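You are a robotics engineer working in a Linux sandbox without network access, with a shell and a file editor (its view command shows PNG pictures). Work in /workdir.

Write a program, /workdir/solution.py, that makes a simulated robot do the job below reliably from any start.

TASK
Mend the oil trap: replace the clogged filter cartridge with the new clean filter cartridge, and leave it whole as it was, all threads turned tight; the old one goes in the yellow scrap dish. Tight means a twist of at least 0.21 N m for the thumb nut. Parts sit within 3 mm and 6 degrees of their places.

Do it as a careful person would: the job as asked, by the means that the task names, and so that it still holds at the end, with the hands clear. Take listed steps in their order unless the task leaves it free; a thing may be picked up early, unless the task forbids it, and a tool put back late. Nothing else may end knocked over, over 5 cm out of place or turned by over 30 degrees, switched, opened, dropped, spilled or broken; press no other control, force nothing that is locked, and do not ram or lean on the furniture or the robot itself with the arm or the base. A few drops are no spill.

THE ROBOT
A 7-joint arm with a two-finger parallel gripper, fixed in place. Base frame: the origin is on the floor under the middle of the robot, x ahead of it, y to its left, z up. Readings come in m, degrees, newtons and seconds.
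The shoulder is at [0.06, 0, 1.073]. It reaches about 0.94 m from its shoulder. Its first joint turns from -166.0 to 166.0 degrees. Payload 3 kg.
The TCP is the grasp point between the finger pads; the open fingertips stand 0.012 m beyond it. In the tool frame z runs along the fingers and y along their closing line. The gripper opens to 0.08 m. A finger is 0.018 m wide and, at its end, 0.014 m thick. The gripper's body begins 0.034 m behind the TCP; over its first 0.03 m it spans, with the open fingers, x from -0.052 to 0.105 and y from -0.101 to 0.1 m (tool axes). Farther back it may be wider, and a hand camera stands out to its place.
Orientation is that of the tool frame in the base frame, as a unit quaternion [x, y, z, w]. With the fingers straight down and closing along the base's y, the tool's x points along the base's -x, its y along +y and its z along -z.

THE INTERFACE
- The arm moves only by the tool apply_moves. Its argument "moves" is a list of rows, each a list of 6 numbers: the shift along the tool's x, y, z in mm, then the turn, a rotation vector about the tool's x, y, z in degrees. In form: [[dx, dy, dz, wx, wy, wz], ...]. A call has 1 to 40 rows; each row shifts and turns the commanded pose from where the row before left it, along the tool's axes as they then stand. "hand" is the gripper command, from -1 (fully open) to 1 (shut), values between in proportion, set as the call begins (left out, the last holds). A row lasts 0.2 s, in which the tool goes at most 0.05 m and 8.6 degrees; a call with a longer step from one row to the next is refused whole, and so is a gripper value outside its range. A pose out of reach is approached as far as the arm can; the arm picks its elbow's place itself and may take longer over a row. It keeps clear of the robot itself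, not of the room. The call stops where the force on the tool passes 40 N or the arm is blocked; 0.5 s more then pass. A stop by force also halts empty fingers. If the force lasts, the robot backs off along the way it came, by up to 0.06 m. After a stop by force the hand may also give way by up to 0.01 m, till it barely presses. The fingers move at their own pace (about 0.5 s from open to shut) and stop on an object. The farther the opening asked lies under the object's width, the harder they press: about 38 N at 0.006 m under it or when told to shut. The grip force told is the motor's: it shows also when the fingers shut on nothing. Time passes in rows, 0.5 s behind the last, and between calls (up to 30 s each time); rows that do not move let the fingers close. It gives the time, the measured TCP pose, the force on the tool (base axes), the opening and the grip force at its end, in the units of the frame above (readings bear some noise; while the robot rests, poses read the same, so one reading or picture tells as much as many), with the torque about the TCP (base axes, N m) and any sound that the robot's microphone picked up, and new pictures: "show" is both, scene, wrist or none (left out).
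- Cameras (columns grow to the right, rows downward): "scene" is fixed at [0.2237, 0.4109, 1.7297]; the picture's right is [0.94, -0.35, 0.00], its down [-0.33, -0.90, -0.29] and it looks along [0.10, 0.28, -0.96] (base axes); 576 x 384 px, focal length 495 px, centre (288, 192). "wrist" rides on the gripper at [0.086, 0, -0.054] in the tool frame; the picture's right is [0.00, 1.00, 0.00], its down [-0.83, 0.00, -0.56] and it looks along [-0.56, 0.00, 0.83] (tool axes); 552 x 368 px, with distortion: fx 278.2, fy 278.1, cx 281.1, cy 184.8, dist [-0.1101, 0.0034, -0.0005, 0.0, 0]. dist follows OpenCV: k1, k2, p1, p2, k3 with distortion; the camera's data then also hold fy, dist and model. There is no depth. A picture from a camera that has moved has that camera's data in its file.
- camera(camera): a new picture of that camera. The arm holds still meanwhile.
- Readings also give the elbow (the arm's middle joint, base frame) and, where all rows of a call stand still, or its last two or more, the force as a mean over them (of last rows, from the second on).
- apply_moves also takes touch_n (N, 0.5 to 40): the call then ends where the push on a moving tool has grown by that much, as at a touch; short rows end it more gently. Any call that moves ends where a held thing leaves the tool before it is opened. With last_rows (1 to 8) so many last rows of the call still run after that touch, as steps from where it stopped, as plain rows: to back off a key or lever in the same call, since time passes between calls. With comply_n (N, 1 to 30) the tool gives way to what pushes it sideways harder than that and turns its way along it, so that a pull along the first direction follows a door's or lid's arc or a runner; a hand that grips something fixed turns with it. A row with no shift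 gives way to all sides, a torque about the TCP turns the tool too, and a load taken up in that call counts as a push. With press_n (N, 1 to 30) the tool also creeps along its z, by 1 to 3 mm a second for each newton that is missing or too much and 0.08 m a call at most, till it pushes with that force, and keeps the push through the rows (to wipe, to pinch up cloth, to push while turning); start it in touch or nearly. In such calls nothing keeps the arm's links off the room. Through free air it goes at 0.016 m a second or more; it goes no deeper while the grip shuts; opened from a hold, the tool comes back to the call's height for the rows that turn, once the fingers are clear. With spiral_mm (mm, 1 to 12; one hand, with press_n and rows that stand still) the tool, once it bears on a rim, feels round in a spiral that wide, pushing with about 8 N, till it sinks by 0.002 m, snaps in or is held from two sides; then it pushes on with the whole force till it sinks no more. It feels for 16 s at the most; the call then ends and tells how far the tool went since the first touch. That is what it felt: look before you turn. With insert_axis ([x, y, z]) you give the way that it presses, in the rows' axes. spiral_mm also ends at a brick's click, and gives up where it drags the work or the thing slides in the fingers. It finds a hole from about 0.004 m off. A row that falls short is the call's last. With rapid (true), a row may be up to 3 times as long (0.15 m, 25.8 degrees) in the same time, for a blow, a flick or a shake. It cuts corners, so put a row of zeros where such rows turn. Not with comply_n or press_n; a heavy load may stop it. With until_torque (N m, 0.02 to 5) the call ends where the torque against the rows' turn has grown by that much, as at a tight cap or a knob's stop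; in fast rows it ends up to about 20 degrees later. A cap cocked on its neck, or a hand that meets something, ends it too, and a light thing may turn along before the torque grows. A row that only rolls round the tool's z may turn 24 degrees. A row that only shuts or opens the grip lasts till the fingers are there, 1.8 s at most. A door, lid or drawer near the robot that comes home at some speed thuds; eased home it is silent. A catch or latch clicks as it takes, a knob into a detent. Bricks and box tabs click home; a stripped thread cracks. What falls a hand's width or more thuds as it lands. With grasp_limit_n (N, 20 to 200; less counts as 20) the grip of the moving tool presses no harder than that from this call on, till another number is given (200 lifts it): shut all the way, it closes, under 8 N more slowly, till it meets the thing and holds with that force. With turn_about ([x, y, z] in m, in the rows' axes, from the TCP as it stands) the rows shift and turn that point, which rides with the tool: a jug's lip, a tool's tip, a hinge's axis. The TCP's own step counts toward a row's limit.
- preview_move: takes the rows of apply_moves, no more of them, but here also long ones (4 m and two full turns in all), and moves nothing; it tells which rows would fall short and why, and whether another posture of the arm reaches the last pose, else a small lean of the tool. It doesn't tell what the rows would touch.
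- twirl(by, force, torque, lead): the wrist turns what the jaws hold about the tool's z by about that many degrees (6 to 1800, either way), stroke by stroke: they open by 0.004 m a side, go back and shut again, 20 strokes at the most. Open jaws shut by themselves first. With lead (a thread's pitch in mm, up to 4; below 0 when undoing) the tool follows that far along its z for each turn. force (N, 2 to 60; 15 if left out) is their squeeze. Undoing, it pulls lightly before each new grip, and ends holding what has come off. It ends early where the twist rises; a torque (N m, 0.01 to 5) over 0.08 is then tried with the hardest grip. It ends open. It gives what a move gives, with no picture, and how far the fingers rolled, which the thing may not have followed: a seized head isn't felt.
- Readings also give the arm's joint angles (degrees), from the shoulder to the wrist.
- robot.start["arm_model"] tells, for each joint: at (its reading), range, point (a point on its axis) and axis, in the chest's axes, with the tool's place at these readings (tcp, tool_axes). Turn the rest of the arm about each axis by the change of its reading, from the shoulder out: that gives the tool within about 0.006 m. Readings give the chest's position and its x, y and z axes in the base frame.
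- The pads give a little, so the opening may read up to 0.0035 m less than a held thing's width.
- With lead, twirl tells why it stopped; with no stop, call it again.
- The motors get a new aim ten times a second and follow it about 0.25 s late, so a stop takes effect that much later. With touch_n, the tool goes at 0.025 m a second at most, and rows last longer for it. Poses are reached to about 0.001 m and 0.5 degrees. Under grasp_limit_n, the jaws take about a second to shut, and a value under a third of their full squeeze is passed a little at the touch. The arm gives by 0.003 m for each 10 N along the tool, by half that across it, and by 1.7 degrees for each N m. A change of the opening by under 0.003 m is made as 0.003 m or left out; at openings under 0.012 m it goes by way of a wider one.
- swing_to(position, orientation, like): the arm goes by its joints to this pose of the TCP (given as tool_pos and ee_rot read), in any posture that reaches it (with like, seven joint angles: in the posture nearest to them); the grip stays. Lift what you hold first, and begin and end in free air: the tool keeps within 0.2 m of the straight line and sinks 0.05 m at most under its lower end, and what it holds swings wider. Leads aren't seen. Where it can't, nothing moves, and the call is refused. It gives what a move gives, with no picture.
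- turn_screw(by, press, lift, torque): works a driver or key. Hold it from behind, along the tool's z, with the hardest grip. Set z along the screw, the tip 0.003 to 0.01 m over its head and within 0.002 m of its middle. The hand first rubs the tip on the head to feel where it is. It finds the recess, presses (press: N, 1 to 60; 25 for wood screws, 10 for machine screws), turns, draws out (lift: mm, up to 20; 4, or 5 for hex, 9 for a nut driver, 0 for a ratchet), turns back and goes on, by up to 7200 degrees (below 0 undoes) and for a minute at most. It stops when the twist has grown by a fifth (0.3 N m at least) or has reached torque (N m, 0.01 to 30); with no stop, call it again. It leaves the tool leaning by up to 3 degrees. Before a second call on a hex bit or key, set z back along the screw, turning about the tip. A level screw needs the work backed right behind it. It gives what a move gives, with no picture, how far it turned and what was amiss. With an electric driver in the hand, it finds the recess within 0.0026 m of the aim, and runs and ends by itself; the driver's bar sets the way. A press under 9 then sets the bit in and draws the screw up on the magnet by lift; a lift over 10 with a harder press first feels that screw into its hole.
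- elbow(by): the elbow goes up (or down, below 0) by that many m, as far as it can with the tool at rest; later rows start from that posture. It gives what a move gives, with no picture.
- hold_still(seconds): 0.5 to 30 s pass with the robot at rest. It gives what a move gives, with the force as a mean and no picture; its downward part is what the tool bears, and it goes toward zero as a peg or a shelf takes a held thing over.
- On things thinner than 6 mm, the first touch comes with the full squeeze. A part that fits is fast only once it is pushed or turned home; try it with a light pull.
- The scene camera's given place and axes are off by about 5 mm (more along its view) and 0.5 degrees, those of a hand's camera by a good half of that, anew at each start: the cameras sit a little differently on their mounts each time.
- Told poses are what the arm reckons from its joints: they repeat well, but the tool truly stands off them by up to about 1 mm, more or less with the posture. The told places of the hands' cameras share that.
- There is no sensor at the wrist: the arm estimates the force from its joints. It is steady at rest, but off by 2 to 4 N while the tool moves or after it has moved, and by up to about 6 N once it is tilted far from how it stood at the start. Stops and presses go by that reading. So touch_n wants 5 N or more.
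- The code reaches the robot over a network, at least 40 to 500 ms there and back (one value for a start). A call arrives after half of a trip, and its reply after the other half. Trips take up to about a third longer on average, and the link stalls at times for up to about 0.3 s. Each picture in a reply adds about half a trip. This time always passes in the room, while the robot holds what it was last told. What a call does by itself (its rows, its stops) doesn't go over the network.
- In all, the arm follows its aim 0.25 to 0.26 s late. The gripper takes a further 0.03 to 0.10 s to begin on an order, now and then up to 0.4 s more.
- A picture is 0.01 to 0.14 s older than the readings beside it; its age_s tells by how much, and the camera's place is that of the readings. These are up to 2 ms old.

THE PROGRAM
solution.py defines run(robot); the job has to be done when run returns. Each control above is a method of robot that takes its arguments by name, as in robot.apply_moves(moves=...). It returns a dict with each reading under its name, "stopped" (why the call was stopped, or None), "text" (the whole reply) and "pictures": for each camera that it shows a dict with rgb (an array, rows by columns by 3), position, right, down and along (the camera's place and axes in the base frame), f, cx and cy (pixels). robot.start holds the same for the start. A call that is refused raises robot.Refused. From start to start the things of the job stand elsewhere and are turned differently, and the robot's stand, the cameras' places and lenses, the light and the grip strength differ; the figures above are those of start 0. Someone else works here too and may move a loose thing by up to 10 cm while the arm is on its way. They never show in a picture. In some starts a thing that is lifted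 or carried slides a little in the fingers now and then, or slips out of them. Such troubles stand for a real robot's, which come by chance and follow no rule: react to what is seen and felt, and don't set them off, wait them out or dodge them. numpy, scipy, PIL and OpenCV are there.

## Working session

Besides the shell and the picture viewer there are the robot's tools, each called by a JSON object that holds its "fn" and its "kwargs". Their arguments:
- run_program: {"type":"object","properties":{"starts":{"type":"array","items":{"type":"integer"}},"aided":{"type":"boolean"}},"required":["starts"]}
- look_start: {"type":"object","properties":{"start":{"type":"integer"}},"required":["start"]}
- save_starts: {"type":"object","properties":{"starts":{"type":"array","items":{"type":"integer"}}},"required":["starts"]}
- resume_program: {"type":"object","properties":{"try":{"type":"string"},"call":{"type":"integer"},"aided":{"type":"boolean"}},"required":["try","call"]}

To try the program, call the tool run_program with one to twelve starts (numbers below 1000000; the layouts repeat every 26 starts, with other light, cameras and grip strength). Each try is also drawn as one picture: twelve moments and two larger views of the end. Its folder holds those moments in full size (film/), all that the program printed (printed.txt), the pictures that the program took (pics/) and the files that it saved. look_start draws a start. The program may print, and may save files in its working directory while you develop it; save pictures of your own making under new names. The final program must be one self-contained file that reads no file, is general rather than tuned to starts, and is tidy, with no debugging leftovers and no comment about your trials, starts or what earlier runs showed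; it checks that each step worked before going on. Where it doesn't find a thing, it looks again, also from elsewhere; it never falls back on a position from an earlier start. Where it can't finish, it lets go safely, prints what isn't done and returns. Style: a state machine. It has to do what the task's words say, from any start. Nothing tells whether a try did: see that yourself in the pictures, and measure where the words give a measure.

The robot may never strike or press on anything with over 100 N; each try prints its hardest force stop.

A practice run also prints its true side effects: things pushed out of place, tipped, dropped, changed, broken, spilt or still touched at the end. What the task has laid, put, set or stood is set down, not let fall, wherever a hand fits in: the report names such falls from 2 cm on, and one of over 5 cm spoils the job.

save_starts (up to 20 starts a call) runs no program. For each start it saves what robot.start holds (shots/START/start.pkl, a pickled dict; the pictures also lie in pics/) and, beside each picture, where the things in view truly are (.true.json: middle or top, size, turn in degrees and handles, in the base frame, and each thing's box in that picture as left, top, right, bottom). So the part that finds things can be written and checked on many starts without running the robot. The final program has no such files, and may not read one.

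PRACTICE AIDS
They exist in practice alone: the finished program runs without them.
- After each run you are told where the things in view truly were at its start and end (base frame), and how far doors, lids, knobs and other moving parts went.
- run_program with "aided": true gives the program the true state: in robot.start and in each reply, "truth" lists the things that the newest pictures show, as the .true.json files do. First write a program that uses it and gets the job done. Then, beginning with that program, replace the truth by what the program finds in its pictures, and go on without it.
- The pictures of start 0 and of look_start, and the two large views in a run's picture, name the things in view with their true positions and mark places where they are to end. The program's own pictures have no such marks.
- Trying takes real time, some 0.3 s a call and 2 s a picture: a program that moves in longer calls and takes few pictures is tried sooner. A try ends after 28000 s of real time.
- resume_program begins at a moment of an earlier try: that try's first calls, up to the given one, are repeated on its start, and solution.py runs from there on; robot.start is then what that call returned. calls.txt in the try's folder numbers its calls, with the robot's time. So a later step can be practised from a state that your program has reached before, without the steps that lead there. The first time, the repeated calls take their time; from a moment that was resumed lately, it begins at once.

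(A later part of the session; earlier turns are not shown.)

```bash
cd /workdir && W=230 dev/lg 102_start594 15 85 all; tail -20 /tmp/n1.txt; grep -c . /tmp/n1.txt; grep FAIL /tmp/n1.txt; ps aux | grep chain8 | head
```

```text
[15 43] . apply 1 [-0.3 -0. 1.6 0.1 0.3 -0.2] {} -> [560.6 617.3 889.3] F [0.1, 0.4, -0.6] w 0.08
[16 43] spot clean cartridge 1.30 [1.3] err [ 1.3 -0.1 0. ]
[17 45] . apply 1 [0. 0. 0. 0. 0. 0.] {'hand': -0.3, gl: 200} -> [560.7 617.2 889.3] F [0.2, 0.4, -0.6] w 0.052
[18 48] . apply 9 [-76.4 -17.2 16.1 -8.2 -40.1 -22.9] {} -> [613. 680. 896.6] F [-0.5, 0.2, -0.2] w 0.052
[19 48] spot clean cartridge 1.54 [1.54] err [0.7 0.9 0. ]
[20 49] . apply 1 [-0.6 0.7 0.5 0. -0.1 0.1] {} -> [612.3 680.4 896.6] F [-0.2, 0.2, -0.3] w 0.052
[21 55] . apply 27 [81.8 -0.1 98.1 -0. -0.1 0.1] {'touch_n': 11} -> [612.9 682.1 768.8] F [-1.8, 1.2, -1.4] w 0.052
[23 57] . apply 1 [0. 0. 0. 0. 0. 0.] {'hand': 1.0, gl: 25} -> [613. 682.1 768.9] F [-1.7, 1.2, -1.4] w 0.038
[23 57] clasp clean cartridge w 0.038 err [ 0.6 0.3 -0. ] tool-err [-0.4 -0.5 0.3] local [27.6 0. 30.2]
[24 61] . apply 5 [ -9.6 -0. -11.5 0. 0. -0. ] {'touch_n': 11} -> [612.9 682.2 783.9] F [-1.1, 2.2, 0.3] w 0.038
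[25 67] !! TRUE clean cartridge in hand [-15.6 1.8 19.8 57.5] [0.594, 0.573, 0.763] 58 -103.0
[25 67] . apply 28 [ 97.9 15.1 -81.8 -22.4 -0.1 -26.8] {'touch_n': 11} -> [603.8 552.1 783.9] F [-0.3, 2.1, 0.0] w 0.0367
[26 67] see_held clean cartridge None [1.22, 0.1, 0.17, 0.33] err [ 10.4 -22.5 5. ] tilt 0.5/58 tool-err [ 15.6 -1.8 -19.8] local [27.6 0. 30.2]
[27 69] . apply 1 [-0.3 -0.1 0.3 -0. 0.3 -0.1] {} -> [603.7 552.1 783.8] F [-1.0, 1.7, -0.2] w 0.0367
[28 71] !! TRUE clean cartridge in hand [-16.6 2.1 18.2 60.8] [0.594, 0.572, 0.757] 61 -103.0
[28 71] . apply 14 [15.3 -0. 18.4 -0.1 -0. -0.1] {'touch_n': 7} -> [604.1 551.7 776.3] F [-1.4, 1.6, 1.0] w 0.0367 ["stopped in row 7: the force on the tool changed by as much as was asked; the commanded pose now lies on the row's
[28 71] lower clean cartridge above 7.4 err [ 10.7 -22. 3.4] tilt 0.2/61 tool-err [ 16.6 -2.1 -18.2] local [27.6 0. 30.2]
[29 71] see_held clean cartridge None [0.06, 0.16, 0.32] err [ 10.7 -22. 3.4] tilt 0.2/61 tool-err [ 16.6 -2.1 -18.2] local [27.6 0. 30.2]
[29 71] PRINT Trying to stand the clean cartridge within reach: the clean cartridge does not come to rest at its place.
[29 71] ===== RECOVER
[30 78] . apply 28 [ -84.7 0.1 -102.1 0. 0. 0. ] {'touch_n': 22} -> [604.2 551.7 909.3] F [-0.4, 1.7, 0.2] w 0.0367
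[30 78] ===== READY_CARTRIDGE
[31 82] . apply 7 [-34.1 233.7 28.6 15.6 -0.1 18.5] {} -> [364.6 551. 909.2] F [0.2, 2.1, 0.2] w 0.0367
[32 82] see_held clean cartridge None [0.07, 0.1, 0.5] err [ 0.5 -24.8 5.3] tilt 0.0/61 tool-err [ 15.6 -1.9 -19.9] local [27.6 0. 30.2]
[33 84] . apply 1 [-0.5 0.1 0.4 0. 0. 0.1] {} -> [364.3 552.5 908.4] F [-0.2, 2.1, 0.5] w 0.0367
[34 90] !! TRUE clean cartridge in hand [-18.2 1.8 17.8 66.9] [0.364, 0.575, 0.771] 67 -131.0
[34 90] . apply 39 [ 95.3 0.2 114.3 0. -0. 0.1] {'touch_n': 7} -> [364.3 551.4 788.9] F [-1.5, -2.1, 1.3] w 0.0365 ["stopped in row 27: the force on the tool changed by as much as was asked; the commanded pose now lies on the row'
[34 90] lower clean cartridge above 20.0 err [ 0.3 -25.4 2. ] tilt 0.1/67 tool-err [ 18.2 -1.8 -17.8] local [27.6 0. 30.2]
[35 90] see_held clean cartridge None [0.24, 0.24, 0.58] err [ 0.3 -25.4 2. ] tilt 0.1/67 tool-err [ 18.2 -1.8 -17.8] local [27.6 0. 30.2]
[35 90] PRINT Trying to stand the clean cartridge within reach: the clean cartridge does not come to rest at its place.
[35 90] ===== RECOVER
[36 97] . apply 26 [-76.8 -0.5 -92.2 0. 0. -0. ] {'touch_n': 22} -> [364.3 552.7 909.4] F [-0.2, 0.7, 0.5] w 0.0365
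[36 97] ===== READY_CARTRIDGE
[37 101] . apply 5 [ 9. -158.6 -6.5 -12.1 -0.1 -14.4] {} -> [524.2 552.5 908.9] F [-2.2, 1.7, -0.2] w 0.0365
[38 101] see_held clean cartridge None [0.28, 0.36, 0.54] err [ 9.7 -24.2 3. ] tilt 0.2/67 tool-err [ 17.9 -2.7 -19. ] local [27.6 0. 30.2]
[39 103] . apply 1 [ 0. 0.1 -0. 0.2 0.1 0.1] {} -> [524. 552.5 908.8] F [-1.6, 2.3, 0.2] w 0.0365
[40 109] !! TRUE clean cartridge in hand [-20.7 2.3 17.5 72.6] [0.518, 0.577, 0.768] 73 -119.0
[40 109] . apply 39 [ 95.5 0.2 114.3 0.1 0.1 0. ] {'touch_n': 7} -> [526.6 553. 784. ] F [2.2, 1.8, -0.8] w 0.0364 ["stopped in row 28: the force on the tool changed by as much as was asked; the commanded pose now lies on the row'
[40 109] lower clean cartridge above 15.1 err [ 9.2 -25.7 0.1] tilt 0.4/73 tool-err [ 20.7 -2.3 -17.5] local [27.6 0. 30.2]
[41 109] see_held clean cartridge None [0.05, 0.09, 0.38] err [ 9.2 -25.7 0.1] tilt 0.4/73 tool-err [ 20.7 -2.3 -17.5] local [27.6 0. 30.2]
[41 109] PRINT Trying to stand the clean cartridge within reach: the clean cartridge does not come to rest at its place.
[41 109] ===== RECOVER
[42 116] !! TRUE clean cartridge in hand [-19.2 1.4 18.4 68.8] [0.516, 0.577, 0.891] 69 -114.0
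[42 116] . apply 27 [-80.5 -1. -95.7 0. 0. 0. ] {'touch_n': 22} -> [523.8 553.6 908.8] F [-0.6, 1.8, 0.0] w 0.0361
[42 116] ===== READY_CARTRIDGE
[43 120] . apply 4 [-6.8 89.5 5.3 15.2 0.1 18.4] {} -> [433.2 552.6 909.1] F [-1.0, 1.7, 0.2] w 0.0361
[44 121] . apply 1 [ 0.1 -1.5 0.2 0.1 -0.2 0.1] {} -> [435.3 552.8 908.6] F [-1.5, 2.7, 1.0] w 0.0361
[45 121] see_held clean cartridge None [0.15, 0.15, 0.69] err [ -2. -26.1 1.7] tilt 0.3/69 tool-err [ 19. -2. -17.9] local [27.6 0. 30.2]
[46 123] . apply 1 [ 0.2 0.3 -0.2 0.1 -0.1 0. ] {} -> [434.8 552.3 908.4] F [-1.2, 1.7, -0.1] w 0.0361
[47 128] !! TRUE clean cartridge in hand [-23.2 0.6 16.3 80.6] [0.438, 0.579, 0.791] 81 -157.0
[47 128] . apply 39 [ 95.4 0.1 114.1 0.1 0.2 -0.1] {'touch_n': 7} -> [434.6 552.7 804.4] F [-1.0, 1.0, 0.1] w 0.0363 ["stopped in row 24: the force on the tool changed by as much as was asked; the commanded pose now lies on the ro
[47 128] lower clean cartridge above 35.5 err [ -3.7 -28. -2.5] tilt 0.4/81 tool-err [ 23.2 -0.6 -16.3] local [27.6 0. 30.2]
[48 128] see_held clean cartridge None [0.24, 0.25, 0.65] err [ -3.7 -28. -2.5] tilt 0.4/81 tool-err [ 23.2 -0.6 -16.3] local [27.6 0. 30.2]
[48 128] PRINT Trying to stand the clean cartridge within reach: the clean cartridge does not come to rest at its place.
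[48 128] ===== RECOVER
[49 134] . apply 22 [-67.5 0.2 -80. 0. 0. 0. ] {'touch_n': 22} -> [434.8 552.5 908.5] F [-1.2, 2.1, -0.5] w 0.0363
[49 134] ===== READY_CARTRIDGE
[50 139] . apply 6 [ 9.9 146.2 -8.4 30. 0.2 35.7] {} -> [295.2 611.5 908.4] F [-0.1, 0.5, 0.7] w 0.0363
[51 139] see_held clean cartridge None [0.1, 0.15, 0.26] err [-24.3 -15.6 -2.5] tilt 0.2/80 tool-err [ 23.8 0.8 -16.5] local [27.6 0. 30.2]
[52 141] . apply 1 [-0.3 -0.1 0.2 -0.2 -0.1 -0. ] {} -> [295.9 612. 909. ] F [0.3, 1.2, -0.8] w 0.0363
[53 146] !! TRUE clean cartridge in hand [-24.6 -0.2 14.6 83.8] [0.319, 0.627, 0.784] 84 147.0
[53 146] . apply 39 [ 95.5 0.2 114.3 -0. 0. 0.1] {'touch_n': 7} -> [297.2 612.2 795.4] F [0.3, 1.4, -0.2] w 0.0363 ["stopped in row 25: the force on the tool changed by as much as was asked; the commanded pose now lies on the row'
[53 146] lower clean cartridge above 26.5 err [-23.3 -15.9 -4.5] tilt 0.2/84 tool-err [ 24.6 0.2 -14.6] local [27.6 0. 30.2]
[54 146] see_held clean cartridge None [0.1, 0.17, 0.22] err [-23.3 -15.9 -4.5] tilt 0.2/84 tool-err [ 24.6 0.2 -14.6] local [27.6 0. 30.2]
[54 146] PRINT Trying to stand the clean cartridge within reach: the clean cartridge does not come to rest at its place.
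[54 146] ===== RECOVER
[55 153] . apply 24 [-72.6 -0.6 -87.3 0. 0. -0. ] {'touch_n': 22} -> [297.8 612.4 909.8] F [0.3, 0.2, -0.6] w 0.0363
[55 153] ===== READY_CARTRIDGE
[56 157] . apply 2 [ 40.7 -37.5 -33. -0.2 -0.1 0.1] {} -> [275.1 552.2 909. ] F [-0.7, 0.6, -0.8] w 0.0363
[57 157] see_held clean cartridge None [0.16, 0.12, 0.41] err [-24.4 -15.9 -3.9] tilt 0.2/84 tool-err [ 24.9 0.8 -15.6] local [27.6 0. 30.2]
[58 159] . apply 1 [-0.1 -0.5 0.1 -0. -0.1 -0.1] {} -> [275.6 551.7 909.2] F [-0.4, 0.9, -0.3] w 0.0363
[59 167] !! TRUE clean cartridge in hand [-24.5 -1.3 15.4 81.5] [0.3, 0.567, 0.75] 82 151.0
[59 167] . apply 39 [ 95.4 0.1 114.7 -0. -0.1 -0.1] {'touch_n': 7} -> [277.2 552.6 761.8] F [-1.1, -0.3, 3.8] w 0.0361
[59 167] lower clean cartridge above -7.1 err [-24.2 -15.4 -4.1] tilt 0.5/82 tool-err [ 24.5 1.3 -15.4] local [27.6 0. 30.2]
[59 167] PRINT Trying to stand the clean cartridge within reach: the clean cartridge does not come to rest at its place.
[59 167] ===== RECOVER
[60 174] . apply 31 [ -95.2 0.2 -112.4 -0. 0. 0. ] {'touch_n': 22} -> [279.7 554. 906.3] F [-0.2, 0.7, -0.2] w 0.0361
[60 174] ===== READY_CARTRIDGE
[61 178] . apply 5 [ -73.1 -134. 59.8 10. 0.3 11.7] {} -> [427.7 482. 907.1] F [0.6, 0.7, 0.0] w 0.0361
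[62 179] . apply 1 [ 0.2 -0.2 -2.5 0.2 -0.2 0. ] {} -> [425.8 481.8 909.5] F [-0.7, 1.3, -0.4] w 0.0361
[63 179] see_held clean cartridge None [0.01, 0.18, 0.36] err [-26.8 -8.9 -3.4] tilt 0.4/82 tool-err [ 23.8 0.5 -15.6] local [27.6 0. 30.2]
[64 181] . apply 1 [-0.1 -0.3 0.1 -0.2 0.1 -0. ] {} -> [426. 481.6 909.6] F [0.7, 0.2, -0.6] w 0.0361
[65 190] . apply 40 [ 99.9 -0.1 120. 0.1 -0.1 0. ] {'touch_n': 7} -> [425.4 481.4 754.1] F [0.5, 1.8, 1.0] w 0.0361
[66 191] . apply 1 [0.9 0. 1.1 0. 0. 0. ] {'touch_n': 7} -> [425.6 481.2 753.7] F [-1.1, 1.2, 3.4] w 0.0361
[66 191] lower clean cartridge above -7.2 err [-27.1 -9.4 -3.2] tilt 0.3/83 tool-err [ 24. 0.3 -16. ] local [27.6 0. 30.2]
[66 191] PRINT Trying to stand the clean cartridge within reach: the clean cartridge does not come to rest at its place.
[66 191] ===== RECOVER
[67 198] . apply 33 [ -99.9 0.4 -118.9 -0. 0. 0. ] {'touch_n': 22} -> [426.1 480.6 906.9] F [0.6, 0.7, -1.1] w 0.0361
[67 198] ===== READY_CARTRIDGE
[68 201] . apply 2 [ 49.2 25.8 -42.2 -3.6 0. -4.7] {} -> [356.4 481. 907.8] F [0.1, 1.3, -0.7] w 0.0361
[69 201] see_held clean cartridge None [0.21, 0.14, 0.56] err [-26.2 -11.8 -3.1] tilt 0.1/82 tool-err [ 24.1 0.6 -16. ] local [27.6 0. 30.2]
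[70 203] . apply 1 [ 0. 0.3 -0. -0.1 -0. -0.2] {} -> [356.1 482.9 907.7] F [0.7, 0.5, 0.6] w 0.0361
[71 204] . apply 1 [ 0.1 -1.3 -0.9 0. -0. 0.1] {} -> [356.2 481.3 908.6] F [1.1, 1.3, 0.3] w 0.0361
[72 213] . apply 40 [100.2 0.3 120.3 0. -0.1 0. ] {'touch_n': 7} -> [355.6 479.5 753.6] F [0.9, 1.0, 3.0] w 0.0361
[72 213] lower clean cartridge above -7.3 err [-26. -12.3 -3.3] tilt 0.1/83 tool-err [ 24.2 0.3 -15.9] local [27.6 0. 30.2]
[72 213] PRINT Trying to stand the clean cartridge within reach: the clean cartridge does not come to rest at its place.
[72 213] ===== GIVE_UP
[73 218] . apply 12 [-200.2 -50.5 -34.9 6.7 0.1 7.9] {} -> [496.7 482.2 906.6] F [1.0, 1.4, -1.0] w 0.0361
[74 219] . apply 1 [-0.9 -0.9 -2.3 -0.6 -0.3 0.1] {} -> [496.2 480.8 909. ] F [1.1, -0.2, -0.6] w 0.0361
[75 219] see_held clean cartridge None [0.17, 0.2, 0.41] err [-27.5 -6.7 -3.9] tilt 0.2/83 tool-err [ 24.2 1. -15.2] local [27.6 0. 30.2]
[76 221] . apply 1 [-0. 0.1 0. 0. 0.1 0.2] {} -> [496.1 480.9 908.8] F [0.6, 0.6, -1.2] w 0.0361
[77 229] . apply 40 [100.4 0.3 120.6 0. -0. -0.1] {'touch_n': 7} -> [495.7 481.3 753.6] F [0.1, 0.8, 0.1] w 0.0361
[77 229] lower clean cartridge above -7.3 err [-28.1 -7.2 -3.3] tilt 0.2/83 tool-err [ 24.4 0.5 -16. ] local [27.6 0. 30.2]
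[78 236] . apply 13 [ 52.8 66.5 -247.3 -4.6 -0. -5.6] {} -> [285.1 480.4 909. ] F [0.7, 0.7, -1.6] w 0.0361
[79 236] see_held clean cartridge None [0.0, 0.0, 0.32] err [-26.5 -10.2 -3.9] tilt 0.3/83 tool-err [ 24.3 0.7 -15.3] local [27.6 0. 30.2]
[80 237] . apply 1 [-0.5 0.2 0.4 0. 0.1 -0.1] {} -> [286.1 481.5 908.9] F [0.8, 0.7, -1.2] w 0.0361
[81 246] . apply 40 [ 99.7 0. 119.4 0.1 0.1 -0.1] {'touch_n': 7} -> [285.5 480.7 753.5] F [0.5, 1.0, -0.6] w 0.0361
[82 247] . apply 1 [ 0.9 0. 1.1 -0. 0. -0. ] {'touch_n': 7} -> [285.4 480.7 753.3] F [0.7, 0.9, 1.7] w 0.0361
[82 247] lower clean cartridge above -7.6 err [-27.3 -11. -3.6] tilt 0.0/83 tool-err [ 24.9 0.3 -16.1] local [27.6 0. 30.2]
[83 248] !! TRUE clean cartridge in hand [-25.6 -0.7 14.4 87.9] [0.311, 0.491, 0.739] 88 121.0
[83 248] . apply 4 [2.8 0. 3.4 0. 0. 0. ] {'touch_n': 7} -> [285.7 481.1 749.5] F [-2.1, 0.9, 2.4] w 0.0363
[84 257] . apply 40 [-128.2 -0.2 -153. 0. -0. 0. ] {'touch_n': 22} -> [286.7 481.2 946.8] F [-0.2, 0.3, -0.7] w 0.0361
[85 263] . apply 19 [-57.7 -0.1 -68.9 -0. 0. -0. ] {'touch_n': 22} -> [ 287.5 481.5 1035.8] F [0.5, 0.0, -1.0] w 0.0361
[85 263] PRINT Not done: stand the clean cartridge within reach; bring the trap within reach; take off the nuts; take off the clamp bar; take off the bowl; put the clogged cartridge in the scrap dish; fit the clean cartridge; gath
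[85 263] PRINT calls 85 sim 263s real 385s cpu 52s
61 9 c754 s813 d677 T39>0>0>0>0>0>sssssT41> ok 13s
62 10 c634 s830 d759 T36>0>0>0>0>0>sssssT38> ok 12s
63 11 c870 s699 d719 L(722,728,148)>0>0>0>0>0>sssss ok 15s
64 12 c700 s767 d616 0>0>0>0>0>sssss ok 13s
65 13 c789 s749 d718 0>0>0>0>0>sssss ok 12s
66 14 c792 s833 d782 T36>0>0>0>0>0>sssssT36> ok 11s
67 15 c583 s755 d688 0>0>0>0>0>sssss ok 13s
68 16 c784 s643 d737 0>0>0>0>0>sssss ok 15s
69 17 c792 s809 d722 T14>0>0>0>0>0>sssssT14> ok 12s
70 18 c802 s739 d843 L(702,728,126)>0>0>0>0>0>sssss ok 14s
71 19 c865 s789 d805 L(761,728,141)>0>0>0>0>0>sssss ok 13s
72 20 c732 s815 d617 T36>0>0>0>0>0>sssssT35> ok 15s
73 21 c504 s702 d465 0>0>0>0>0>sssss ok 14s
74 22 c879 s759 d804 0>0>0>0>0>0>sssss ok 23s
75 23 c694 s794 d708 0>0>0>0>0>sssss ok 13s
76 24 c749 s715 d791 0>0>0>0>0>sssss ok 13s
77 25 c719 s683 d731 0>0>0>0>0>sssss ok 14s
78 0 c814 s759 d785 90>0>0>0>0>0>0>sssss ok 26s
79 1 c531 s710 d765 0>0>0>0>0>sssss ok 13s
80 2 c870 s699 d792 L(736,728,160)>0>0>0>0>0>sssss ok 16s
81
agent    19420  0.0  0.0   4320  2628 ?        S    12:17   0:00 grep chain8
```

```bash
cd /workdir && cat src/h_hand.py
```

```text
# -------------------------------------------------------------- the handling

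CLEAR_HEIGHT = BOARD_TOP + 0.14  # what travels above this passes over everything on the board
CLOSE_HEIGHT, LOOKOUT_HEIGHT = BOARD_TOP + 0.15, BOARD_TOP + 0.27  # of the fingertips, for a close or a wide look
LOW_LIFT = 0.015  # by which a thing is lifted that has nothing but the board's peg to pass over
LOOKOUT_ROLLS = (0, 110, -80)
GUARD_FORCE, TOUCH_FORCE, RUBBING_FORCE, DRAGGING_FORCE, HOLDING_FORCE = 11, 7, 10, 7, 5
SPIRAL_RADIUS = 0.004
GLASS_SLIDE = 0.02  # by which glass may have slid down in the fingers unseen
WIDTH_TOLERANCE, REST_TOLERANCE, HOME_TOLERANCE, BOARD_TOLERANCE = 0.005, 0.005, 0.0025, 0.015


class Handling:
    """Picks things up, sets them down and seats them; it looks before each of these and checks after it."""

    def __init__(self, robot):
        self.arm, self.bench = Arm(robot), Bench()
        self.eyes = Eyes(robot, self.arm, self.bench)
        self.missing = None  # the thing that the last search has not found

    @property
    def held(self):
        return next((thing for thing in self.bench.things if thing.holder is self.arm), None)

    def grasps(self, thing):
        return abs(self.arm.width - thing.width_for(self.arm.pose)) < WIDTH_TOLERANCE \
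            and self.arm.reading["grip_force"] > HOLDING_FORCE

    def release(self, thing):
        self.arm.fingers(thing.opening_for(self.arm.pose))

    def check_hold(self):
        if self.held and not self.grasps(self.held):
            raise Trouble(f"the {self.held.name} has slipped out of the fingers")

    def hover(self, tool, height=CLEAR_HEIGHT):
        """The pose, raised where needed so that the hand and what it holds are above a height."""
        lowest = underside(hand_shape(FULL_OPENING), tool)
        if self.held:
            lowest = min(lowest, underside(self.held.shape, tool @ self.held.local))
        return raised(tool, max(0.0, height - lowest))

    def travel(self, goal):
        """Goes straight up until all is clear, and then to a pose that is just as clear."""
        clear = self.hover(self.arm.aim)
        self.arm.go(*[clear] * (not close_by(clear, self.arm.aim)), goal)
        self.check_hold()

    def withdraw(self, height=CLEAR_HEIGHT):
        """Goes straight up with care, from wherever the hand has come to be."""
        self.arm.aim = self.arm.pose
        self.arm.feel(self.hover(self.arm.aim, height), 2 * GUARD_FORCE)

    def straighten(self, aside=0):
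        """Brings the arm into its plain posture, well above the things, pointing at the board or aside of it."""
        self.withdraw(LOOKOUT_HEIGHT)
        if close_by(self.hover(self.arm.pose, LOOKOUT_HEIGHT), self.arm.pose, 0.03):
            toward = self.arm if self.bench.board.pose is None else self.bench.board
            self.arm.straighten(azimuth(toward.pose[:3, 3]) + aside)

    def descend(self, goal):
        """Moves over a pose, and comes down to it with care; the last stretch runs along the fingers' pads."""
        path = [goal]
        if abs(goal[2, 1]) > 0.1:
            path.insert(0, frame(0.025 * (UP - goal[2, 1] * goal[:3, 1])) @ goal)
        self.arm.go(raised(path[0], self.arm.aim[2, 3] - path[0][2, 3]))
        touched = any(self.arm.feel(pose, GUARD_FORCE) for pose in path)
        self.check_hold()
        if touched and self.arm.cramped and lean(goal) < 170:
            self.bench.barred.append(goal)
        if touched:
            raise Trouble("something is in the way of the hand")

    def lookout(self, point, roll, height=LOOKOUT_HEIGHT):
        """A high pose of the tool from which the hand's camera sees all round a point."""
        axes = tool_axes(azimuth(point) + roll)
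        return drawn_in(self.hover(frame(point + (height - BOARD_TOP - 0.09) / 2 * axes[:, 0], axes), height))

    def look_down(self, thing, point, roll):
        self.travel(self.lookout(point, roll))
        return self.eyes.spot(self.eyes.view(), thing, point, 0.15)

    def look_round(self, thing, point, reach, height):
        looks = []
        for roll in LOOKOUT_ROLLS:
            self.travel(self.lookout(point, roll, height))
            view = self.eyes.view()
            looks.append((view, self.eyes.blockers(view, thing)))
        return self.eyes.spot_tumbled(looks, thing, point, reach)

    def look_closely(self, thing):
        """Whether a tumbled thing plainly shows near where it is thought to be; if not, that is left as it was."""
        last = thing.pose
        if self.look_round(thing, thing.middle, 0.05, CLOSE_HEIGHT) < PLAIN_TO_SEE:
            thing.put(last)
        return thing.pose is not last

    def sight(self, thing, point, roll):
        """Whether a thing shows round a point. A doubtful sighting counts once another look bears it out."""
        if thing.tumbled:
            return self.look_round(thing, point, 0.16, LOOKOUT_HEIGHT) and self.look_closely(thing)
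        support = self.look_down(thing, point, roll)
        if not support or support >= SURE and not thing.shape.glass:
            return bool(support)
        for other_roll in (other for other in LOOKOUT_ROLLS if other != roll):
            seen = thing.middle
            if not self.look_down(thing, seen, other_roll):
                break
            if length(thing.middle - seen) < 0.01:
                return True
        return False

    def seek(self, thing):
        """Looks for a thing from above, first where it was and then all over the board and round it."""
        last, self.missing = thing.pose, None
        views = [(carry(self.bench.board.pose, (x, y, 0)), 0) for x in (0, 0.25, -0.25) for y in (-0.11, 0.08)]
        if last is not None:
            views += [(thing.middle, roll) for roll in LOOKOUT_ROLLS[:1 if thing.tumbled else 3]]
            views.sort(key=lambda view: length(view[0] - thing.middle))
        for point, roll in views:
            if self.sight(thing, point, roll):
                return
            thing.put(last)
        self.missing = thing
        raise Trouble(f"the {thing.name} is not to be found")

    def look_again(self, thing):
        """Sees where a thing is that the hand has just moved."""
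        if not (self.look_closely(thing) if thing.tumbled else self.eyes.spot(self.eyes.view(), thing)):
            self.seek(thing)

    def reach_round(self, thing, grips):
        """Brings the open fingers round a thing, with the first of the grips; follows it if it has been moved."""
        sighted = thing.holder or thing
        for attempt in range(4):
            grip, pose = next(iter(grips()), None), thing.pose
            if grip is None:
                raise Trouble(f"the hand cannot get at the {thing.name}")
            self.arm.fingers(thing.opening_for(grip))
            self.travel(drawn_in(self.hover(grip)))
            if not self.eyes.spot(self.eyes.view(), sighted):
                self.seek(sighted)
            elif close_by(thing.follow(grip, pose), grip):
                grip, pose = thing.follow(grip, pose), thing.pose
                self.descend(grip)
                if thing.holder is None and thing is not self.bench.trap and not thing.shape.glass:
                    support, seen = self.eyes.match(self.eyes.view(), thing)
                    if support >= SURE:
                        thing.put(seen)
                    elif support < FOUND and attempt == 0:
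                        continue
                if close_by(thing.follow(grip, pose), grip, 0.005):
                    return
        raise Trouble(f"the {thing.name} does not stay where it is seen")

    def clasp(self, thing):
        """Shuts the fingers on a thing, which that brings between their middles."""
        if not self.arm.fingers(0, thing.squeeze) or not self.grasps(thing):
            thing.misses += [thing.middle] * (self.arm.width < WIDTH_TOLERANCE)
            self.release(thing)
            raise Trouble(f"the fingers have missed the {thing.name}")
        thing.misses = []
        thing.put(thing.pose, self.arm)
        thing.local[1, 3] -= carry(thing.local, thing.shape.middle)[1]
        if not thing.awry:
            thing.fallen_at = None

    def pick(self, thing, grips=None):
        """Takes a thing up, unless it is in the hand already; a part is drawn off the trap with care."""
        if self.held is thing:
            return
        mounted = thing.holder is self.bench.trap
        self.reach_round(thing, grips or (lambda: self.bench.grips(thing)))
        self.clasp(thing)
        if mounted and self.arm.feel(raised(self.arm.aim, 0.03), GUARD_FORCE + 2):
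            raise Trouble(f"the {thing.name} does not come off")

    def line_up(self, thing, goals, target=None):
        """Carries a held thing over the first of the goals that it can be brought to, and sees it and the target
        in one picture. Gives the goal and the tool's pose for it."""
        for _ in range(4):
            ways = ((goal, tool) for goal in goals()
                    for tool in self.bench.holds(thing, thing.local, goal, roll_of(self.arm.pose))[:1])
            goal, tool = next(ways, (None, None))
            if goal is None:
                raise Trouble(f"the {thing.name} cannot be brought to its place as it is held")
            self.travel(drawn_in(self.hover(tool)))
            goal = self.aim_anew(thing, goal, target)
            if goal is None:
                self.seek(target)
            elif close_by(self.bench.hold_like(thing, goal, tool), tool):
                return goal, self.bench.hold_like(thing, goal, tool)
        raise Trouble(f"the {thing.name} cannot be lined up with its place")

    def aim_anew(self, thing, goal, target):
        """Sees how a thing is held, and gives the goal as the target now stands; None if that does not show."""
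        view = self.eyes.view()
        self.eyes.see_held(view, thing)
        if target is None:
            return goal
        local = inverse(target.pose) @ goal
        return target.pose @ local if self.eyes.spot(view, target) else None

    def lower(self, thing, goal, tool):
        """Lowers a held thing until it touches, or clearly below the goal; gives how far above the goal it is."""
        self.arm.go(raised(tool, self.arm.aim[2, 3] - tool[2, 3]))
        self.arm.feel(raised(tool, -0.009), TOUCH_FORCE, slow=0.017)
        self.check_hold()
        return (thing.pose - goal)[2, 3]

    def let_go(self, thing, pose, holder=None):
        """Opens the fingers, rises, and sees that the thing has stayed behind."""
        in_hand, thing.outlined = thing.local, False
        self.release(thing)
        thing.put(pose, holder)
        self.travel(self.hover(self.arm.aim))
        if thing.tumbled:
            return self.look_again(thing)
        view = self.eyes.view()
        if holder is None and self.eyes.spot(view, thing) \
                or holder and self.eyes.spot(view, holder) and self.eyes.see_seated(view, thing):
            return
        self.arm.fingers(0, thing.squeeze)
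        if self.grasps(thing):
            thing.holder, thing.local = self.arm, in_hand
            raise Trouble(f"the {thing.name} has stuck to a finger")
        self.release(thing)
        self.seek(holder or thing)
        if holder and not self.eyes.see_seated(self.eyes.view(), thing):
            self.trace(thing)
            raise Trouble(f"the {thing.name} has not stayed in its place")

    def set_down(self, thing, goals, target=None):
        """Sets a held thing down at the first of the goals that it can be brought to."""
        self.land(thing, *self.line_up(thing, goals, target))

    def land(self, thing, goal, tool):
        """Lowers a thing on to its place and lets go. If it touches early, it may have slid in the fingers."""
        if self.lower(thing, goal, tool) > REST_TOLERANCE:
            self.eyes.see_held(self.eyes.view(), thing)
        if not -REST_TOLERANCE < (thing.pose - goal)[2, 3] < REST_TOLERANCE + GLASS_SLIDE * thing.shape.glass:
            self.bench.blocked.append((thing.shape, goal))
            raise Trouble(f"the {thing.name} does not come to rest at its place")
        self.let_go(thing, goal)

    def park(self, thing):
        self.set_down(thing, lambda: self.bench.parking(thing))

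    def carry_trap(self, place):
        """Carries the whole trap by its bar straight to a place, just above the board."""
        arm, trap = self.arm, self.bench.trap
        self.pick(trap, lambda: (grip for grip in self.bench.grips(trap)
                                 if in_reach(place @ inverse(trap.pose) @ grip)))
        tool = place @ inverse(trap.pose) @ arm.pose
        arm.send(arm.rows_through([raised(arm.aim, 0.013), raised(tool, 0.013)], 0.008))
        self.check_hold()
        arm.send(rows_between(arm.aim, raised(arm.aim, -0.013), 0.002))
        self.let_go(trap, upright(*trap.pose[:2, 3], place[2, 3], bearing(trap.pose[:3, 0])))

    def slide_board(self, point):
        """Slides the board by its peg until that is at a point; the trap shows how all that stands on it has gone."""
        arm, bench, peg = self.arm, self.bench, self.bench.peg
        self.seek(bench.trap)
        start, grip = bench.trap.pose, bench.peg_grip(point)
        if grip is None:
            raise Trouble(f"the hand cannot get at the {peg.name}")
        arm.fingers(peg.opening_for(grip))
        self.travel(drawn_in(self.hover(grip)))
        self.descend(grip)
        if arm.fingers(0) and arm.width > WIDTH_TOLERANCE:
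            arm.send(rows_between(arm.aim, frame(point - peg.middle) @ arm.aim, 0.004))
        self.release(peg)
        self.withdraw()
        self.seek(bench.trap)
        for thing in (bench.board, bench.dish, bench.clean, bench.clogged):
            if thing.holder is None:
                thing.put(bench.trap.pose @ inverse(start) @ thing.pose)
        if length(point - peg.middle) > BOARD_TOLERANCE:
            raise Trouble("the board has not come along")

    def drag(self, thing):
        """Draws a thing that the fingers cannot get round into the open, pressing on it with one of their tips."""
        arm, start, way = self.arm, thing.pose, self.bench.way_out(thing)
        if way is None:
            raise Trouble(f"the hand cannot get at the {thing.name}")
        touch, place = way
        arm.fingers(FULL_OPENING)
        self.travel(drawn_in(self.hover(touch)))
        if self.eyes.spot(self.eyes.view(), thing) and close_by(thing.pose, start, 0.004, np.inf):
            touch = frame((thing.pose - start)[:3, 3]) @ touch
            self.descend(raised(touch, 0.008))
            if arm.feel(raised(touch, -0.005), TOUCH_FORCE, slow=0.013):
                arm.send(rows_between(arm.aim, frame((place - start)[:3, 3]) @ arm.aim, 0.004),
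                         press_n=DRAGGING_FORCE, insert_axis=(-touch[2, :3]).tolist())
                thing.put(place)
            self.withdraw()
        self.look_again(thing)

    def tip_over(self, thing):
        """Lays the bar flat that stands on its edge, with a finger against its top."""
        arm, start = self.arm, thing.pose
        first, last, place = self.bench.push_over(thing)
        arm.fingers(PUSH_OPENING)
        self.travel(drawn_in(self.hover(first)))
        if self.eyes.spot(self.eyes.view(), thing) and close_by(thing.pose, start, 0.004, 5):
            self.descend(first)
            arm.feel(last, TOUCH_FORCE, slow=PUSH_STROKE)
            thing.put(place)
            thing.fallen_at = start
            self.withdraw()
        self.look_again(thing)

    def shift(self, thing):
        """Moves a thing to a better place; a lying one is set right there if the grip allows it."""
        bench, loose = self.bench, thing.holder is None
        if bench.push_over(thing):
            return self.tip_over(thing)
        if loose and not bench.can_grip(thing):
            return self.drag(thing)
        self.pick(thing, lambda: bench.righting_grips(thing) or bench.grips(thing))
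        if loose:
            self.draw_in(thing)
        if self.held:
            self.park(thing)

    def draw_in(self, thing):
        """Takes a thing that has just been gripped to a handy place without lifting it high. Where there is no way
        for that, it stays in the hand and is at least brought in from the edge of the arm's reach as it rises."""
        arm, bench = self.arm, self.bench
        lifted = raised(arm.aim, LOW_LIFT + max(0, BOARD_TOP - underside(thing.shape, thing.pose)))
        if way := bench.low_way(thing, lifted):
            place, over = way
            touched = any(arm.feel(pose, GUARD_FORCE) for pose in (lifted, over))
            self.check_hold()
            if touched:
                raise Trouble(f"something is in the way of the {thing.name}")
            self.eyes.see_held(self.eyes.view(), thing)
            self.land(thing, place, bench.hold_like(thing, place, over))
        elif (goal := bench.way_in(thing, lifted)) is not None:
            arm.go(lifted, goal)
            self.check_hold()

    def fetch(self, thing, goals):
        """Takes a thing with a grip that can bring it to one of the goals, if need be by way of free places."""
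        def serves(held):
            balanced = thing.shape.round or abs(inverse(held)[0, 3]) < 0.02
            return balanced and any(self.bench.holds(thing, held, goal) for goal in goals())

        def grips():
            return (grip for grip in self.bench.grips(thing) if not thing.awry and serves(inverse(grip) @ thing.pose))

        for _ in range(5):
            if not thing.fallen and serves(thing.local) if self.held is thing else next(grips(), None) is not None:
                break
            self.shift(thing)
        self.pick(thing, grips)

    def trace(self, thing):
        """Finds a thing that has slipped out of the fingers: back on the trap, or lying about."""
        trap, last = self.bench.trap, thing.pose
        thing.put(upright(*thing.middle[:2], BOARD_TOP, bearing(last[:3, 0])))
        thing.fallen_at = None if thing is trap else thing.pose
        self.release(thing)
        self.travel(self.hover(self.arm.aim))
        if thing.seat is not None and length((trap.pose @ thing.seat - last)[:2, 3]) < 0.03:
            view = self.eyes.view()
            if self.eyes.spot(view, trap) and self.eyes.see_fallen_in(view, thing):
                return
        self.seek(thing)

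    def put_down_here(self, thing):
        """Lowers what the hand holds until something bears it, and lets go of it there."""
        depth = underside(thing.shape, thing.pose) - BOARD_TOP + 0.02
        if not self.arm.feel(raised(self.arm.aim, -depth), TOUCH_FORCE, slow=0.03):
            raise Trouble(f"nothing bears the {thing.name}")
        thing.put(thing.pose)
        self.release(thing)

    def rub_home(self, part, goal):
        """Presses a part that has met a rim, and rubs it round in a widening spiral; tells whether it sank home."""
        start, angles = self.arm.aim, np.arange(0, 1441, 36)
        home = min(goal[2, 3] + HOME_TOLERANCE, part.pose[2, 3] - 0.002)
        path = [frame(SPIRAL_RADIUS * angle / angles[-1] * turn("z", angle)[:, 0]) @ start for angle in angles]
        rows = [row_between(*pair) for pair in zip(path, path[1:])]
        for first in range(0, len(rows), 4):
            self.arm.send(rows[first:first + 4], press_n=RUBBING_FORCE, insert_axis=(-start[2, :3]).tolist())
            self.check_hold()
            if part.pose[2, 3] < home:
                self.arm.send([STILL] * 2, press_n=RUBBING_FORCE / 2, insert_axis=(-start[2, :3]).tolist())
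                return True
        return False

    def seat(self, part, entry, rest=0.0, push=0):
        """Puts a part on the trap. Above its seat, it first meets the trap at entry and comes to lie at rest."""
        trap = self.bench.trap

        def goals():
            return [raised(trap.pose @ part.seat, rest)]

        if part.holder is trap and not part.fallen:
            return
        self.fetch(part, goals)
        goal, tool = self.line_up(part, goals, trap)
        self.descend(raised(tool, entry - rest + (GLASS_SLIDE if part.shape.glass else 0.01)))
        goal = self.aim_anew(part, goal, trap)
        if goal is None or not close_by(self.bench.hold_like(part, goal, tool), tool):
            raise Trouble(f"the {part.name} is no longer over its seat")
        height = self.lower(part, goal, self.bench.hold_like(part, goal, tool))
        if height < -REST_TOLERANCE or height > HOME_TOLERANCE and not self.rub_home(part, goal):
            self.withdraw()
            part.fallen_at = part.pose
            self.park(part)
            raise Trouble(f"the {part.name} has not gone home, and is to be gripped afresh")
        if push:
            self.arm.feel(raised(self.arm.aim, -0.012), push - TOUCH_FORCE, slow=0.012)
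        self.let_go(part, goal, trap)
```

```bash
cd /workdir && cat src/j_job.py
```

```text
# ------------------------------------------------------------------- the job

STUD_REACH = 0.797  # the upright hand can turn a nut up to this far from the shoulder
FETCH_REACH = 0.83  # the board is drawn in by as much as a cartridge on it stands beyond this
BOARD_PULLS = (0.08, 0.13)  # the shortest and the longest of such pulls
ATTEMPTS = 8  # at each step


class State(Enum):
    SURVEY = "find the things"
    CALIBRATE = "measure the trap"
    READY_CARTRIDGE = "stand the clean cartridge within reach"
    BRING_TRAP_NEAR = "bring the trap within reach"
    UNDO_NUTS = "take off the thumb nuts"
    LIFT_BAR = "take off the clamp bar"
    LIFT_BOWL = "take off the bowl"
    SCRAP_CLOGGED = "put the clogged cartridge in the scrap dish"
    FIT_CLEAN = "fit the clean cartridge"
    GATHER = "gather the fallen parts"
    FIT_BOWL = "fit the bowl"
    FIT_BAR = "fit the clamp bar"
    FIT_NUTS = "screw on the thumb nuts"
    TIGHTEN = "tighten the thumb nuts"
    PUT_TRAP_BACK = "put the trap back"
    PUT_BOARD_BACK = "put the board back"
    INSPECT = "check the work"
    RECOVER = "recover"
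    GIVE_UP = "give up"
    DONE = "done"


STEPS = list(State)[:list(State).index(State.RECOVER)]


class Job:
    """The state machine. Each state has a method of its name, which gives the next state."""

    def __init__(self, robot):
        self.robot, self.handling = robot, Handling(robot)
        self.arm, self.bench, self.eyes = self.handling.arm, self.handling.bench, self.handling.eyes
        self.threads = Threads(self.handling)
        self.state = self.step = State.SURVEY
        self.failures = dict.fromkeys(STEPS, 0)
        self.trap_in_scene = None
        self.trap_home = self.peg_home = None  # the trap's pose on the board, and where the board's peg stood

    def advance(self):
        if self.state in STEPS:
            self.step = self.state
        try:
            self.state = getattr(self, self.state.name.lower())()
        except (Trouble, self.robot.Refused) as trouble:
            print(f"Trying to {self.step.value}: {trouble}.")
            self.failures[self.step] += 1
            self.state = State.RECOVER if self.failures[self.step] < ATTEMPTS else State.GIVE_UP

    def survey(self):
        bench, eyes = self.bench, self.eyes
        self.arm.note(self.robot.hold_still(seconds=0.5))
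        self.arm.aim = self.arm.pose
        for aside in (0, -40, 40):
            if aside:
                self.handling.straighten(aside)
            view = eyes.view("scene")
            if bench.board.pose is not None or eyes.find_board(view):
                for thing in (bench.trap, bench.dish, bench.clean):
                    if thing.pose is None:
                        eyes.spot(view, thing, bench.board.middle, 0.4)
            if all(thing.pose is not None for thing in bench.things):
                break
        if bench.board.pose is None:
            raise Trouble("the board is not to be found")
        self.trap_in_scene = bench.trap.pose
        return State.CALIBRATE

    def calibrate(self):
        trap, looks = self.bench.trap, []
        self.arm.fingers(FULL_OPENING)
        self.handling.straighten()
        if trap.pose is None:
            self.handling.seek(trap)
        for roll in (-60, 60, 175):
            self.handling.travel(drawn_in(frame((*trap.middle[:2], BOARD_TOP + 0.172),
                                                tool_axes(azimuth(trap.middle) + roll))))
            view = self.eyes.view()
            if not self.eyes.spot(view, trap):
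                self.handling.seek(trap)
                raise Trouble("the trap is not where it was")
            looks.append((view, trap.pose))
        if not self.eyes.calibrate(looks):
            raise Trouble("the views of the trap do not agree")
        if self.trap_in_scene is not None and close_by(trap.pose, self.trap_in_scene, 0.025):
            self.eyes.align_scene((trap.pose - self.trap_in_scene)[:3, 3] * (1, 1, 0))
        self.trap_in_scene = None
        self.trap_home, self.peg_home = inverse(self.bench.board.pose) @ trap.pose, self.bench.peg.middle
        for thing in (self.bench.dish, self.bench.clean):
            if thing.pose is None:
                self.handling.seek(thing)
        return State.READY_CARTRIDGE

    def ready_cartridge(self):
        bench, handling, clean = self.bench, self.handling, self.bench.clean
        if handling.held is None and not clean.fallen and not bench.handy(clean):
            handling.travel(handling.lookout(clean.middle, 0, CLOSE_HEIGHT))
            handling.look_again(clean)
        for _ in range(5):
            if handling.held is None and bench.handy(clean):
                return State.BRING_TRAP_NEAR
            if handling.held or bench.can_grip(clean):
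                handling.shift(clean)
            else:
                self.open_way_to(clean)
        raise Trouble("the clean cartridge does not come to stand")

    def open_way_to(self, thing):
        """Draws the board in if the thing is far out on it, or else takes the trap out of the hand's way. Dragging
        the thing itself comes last, since that may topple it."""
        bench = self.bench
        far_out = radius(thing.middle) > EASY_REACH and bench.inside(bench.board, thing.middle) > 0
        if not (far_out and self.draw_board_in(radius(thing.middle) - FETCH_REACH)):
            if (place := bench.trap_place()) is not None:
                self.handling.carry_trap(place)
            else:
                self.handling.drag(thing)
        self.handling.seek(thing)

    def draw_board_in(self, way):
        """Draws the board nearer, unless it has been or its peg cannot be gripped; tells whether it was done."""
        point = self.peg_home + np.clip(way, *BOARD_PULLS) * inward(self.peg_home)
        if not self.board_at_home() or self.bench.peg_grip(point) is None:
            return False
        self.handling.slide_board(point)
        return True

    def board_at_home(self):
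        return length(self.bench.peg.middle - self.peg_home) <= BOARD_TOLERANCE

    def bring_trap_near(self):
        """Where the trap has no room to come nearer, the board is drawn in, or else the clean cartridge makes way."""
        bench = self.bench
        for _ in range(3):
            if bench.stud_reach(bench.trap.pose) <= STUD_REACH:
                return State.UNDO_NUTS
            if self.handling.held is None and (place := bench.trap_place()) is not None:
                self.handling.carry_trap(place)
            elif self.handling.held or not self.draw_board_in(bench.stud_reach(bench.trap.pose) - EASY_REACH):
                self.handling.shift(bench.clean)
        raise Trouble("a thumb nut is still out of reach")

    def undo_nuts(self):
        for nut in self.bench.nuts:
            if nut.holder is self.bench.trap:
                self.threads.undo(nut)
            self.lay_aside(nut)
        return State.LIFT_BAR

    def lay_aside(self, part):
        """Parks a part. One that has fallen is set right, as far as the hand can get at it for now."""
        bench = self.bench
        for _ in range(5):
            if part.holder is None and (not part.fallen or bench.handy(part) or not bench.can_get_at(part)):
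                break
            self.handling.shift(part)

    def lift_bar(self):
        self.lay_aside(self.bench.bar)
        return State.LIFT_BOWL

    def lift_bowl(self):
        self.lay_aside(self.bench.bowl)
        return State.SCRAP_CLOGGED

    def scrapped(self):
        bench = self.bench
        return bench.clogged.holder is None and bench.inside(bench.dish, bench.clogged.middle) > 0.015

    def scrap_clogged(self):
        """A cartridge that has merely fallen into the dish is taken up again and set down in its middle."""
        bench = self.bench
        if not self.scrapped() or bench.clogged.fallen and bench.can_grip(bench.clogged):
            self.handling.fetch(bench.clogged, bench.dish_places)
            self.handling.set_down(bench.clogged, bench.dish_places, bench.dish)
        if not self.scrapped():
            raise Trouble("the clogged cartridge is not in the dish")
        return State.FIT_CLEAN

    def fit_clean(self):
        self.handling.seat(self.bench.clean, entry=0.018, push=20)
        return State.GATHER

    def gather(self):
        """While the trap is open, the hand has the most room round it."""
        bench = self.bench
        for part in sorted((bench.bowl, bench.bar, *bench.nuts), key=lambda part: part.holder is None):
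            self.lay_aside(part)
        return State.FIT_BOWL

    def fit_bowl(self):
        self.handling.seat(self.bench.bowl, entry=BLOCK_TOP - RECESS_FLOOR)
        return State.FIT_BAR

    def fit_bar(self):
        self.handling.seat(self.bench.bar, entry=STUD_TOP - BAR_SEAT)
        return State.FIT_NUTS

    def fit_nuts(self):
        for nut in self.bench.nuts[::-1]:
            self.handling.seat(nut, entry=STUD_TOP - NUT_SEAT, rest=THREAD_LENGTH)
            if height_of(nut) > 0.0005:
                self.threads.run_down(nut, 0.00025)
        return State.TIGHTEN

    def tighten(self):
        for nut in self.bench.nuts:
            self.threads.tighten(nut)
        for nut in self.bench.nuts:
            self.threads.nip_up(nut)
        return State.PUT_TRAP_BACK

    def put_trap_back(self):
        trap, home = self.bench.trap, self.bench.board.pose @ self.trap_home
        if not close_by(trap.pose, home, 0.01, 6) and self.bench.way_is_free(trap, home):
            self.handling.carry_trap(home)
        return State.PUT_BOARD_BACK

    def put_board_back(self):
        if not self.board_at_home():
            self.handling.slide_board(self.peg_home)
        return State.INSPECT

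    def inspect(self):
        bench, handling = self.bench, self.handling
        for thing in (bench.dish, bench.clogged):
            handling.seek(thing)
        if not self.scrapped():
            self.step = State.SCRAP_CLOGGED
            raise Trouble("the clogged cartridge is no longer in the dish")
        handling.seek(bench.trap)
        view = self.eyes.view()
        for part in (bench.bar, *bench.nuts):
            if not self.eyes.see_seated(view, part):
                raise Trouble(f"the {part.name} does not show in its place")
        print("The oil trap is mended, and the clogged cartridge is in the scrap dish.")
        return State.DONE

    def recover(self):
        """Takes stock after a mishap, and goes back to the step that it came in."""
        handling, held = self.handling, self.handling.held
        self.arm.aim = self.arm.pose
        if held and not handling.grasps(held):
            handling.trace(held)
        elif held is self.bench.trap:
            handling.put_down_here(held)
        elif self.bowl_meets_cartridge():
            held.local = held.shape.flipped(held.local)
        if self.arm.cramped:
            handling.straighten()
        handling.withdraw()
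        if handling.missing:
            handling.seek(handling.missing)
        return self.step

    def bowl_meets_cartridge(self):
        """Whether the held bowl bears on top of the fitted cartridge, as it does only with its closed end."""
        bowl, clean = self.bench.bowl, self.bench.clean
        return self.handling.held is bowl and clean.holder is self.bench.trap \
            and close_by(bowl.pose, raised(clean.pose, CLEAN.height + 0.004), 0.01, np.inf)

    def give_up(self):
        """Sets down what the hand holds, draws the hand back, and tells what is left to do."""
        handling, held = self.handling, self.handling.held
        self.arm.aim = self.arm.pose
        for set_down in [handling.shift] * 2 * (held is not self.bench.trap) + [handling.put_down_here]:
            with suppress(Trouble, self.robot.Refused):
                if handling.held and handling.grasps(held):
                    set_down(held)
        with suppress(self.robot.Refused):
            if not (handling.held and handling.grasps(held)):
                self.arm.fingers(max(self.arm.width, FULL_OPENING / 2))
            handling.withdraw(LOOKOUT_HEIGHT)
        print("Not done:", "; ".join(step.value for step in STEPS[STEPS.index(self.step):]) + ".")
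        return State.DONE


def run(robot):
    job = Job(robot)
    while job.state is not State.DONE:
        job.advance()
```

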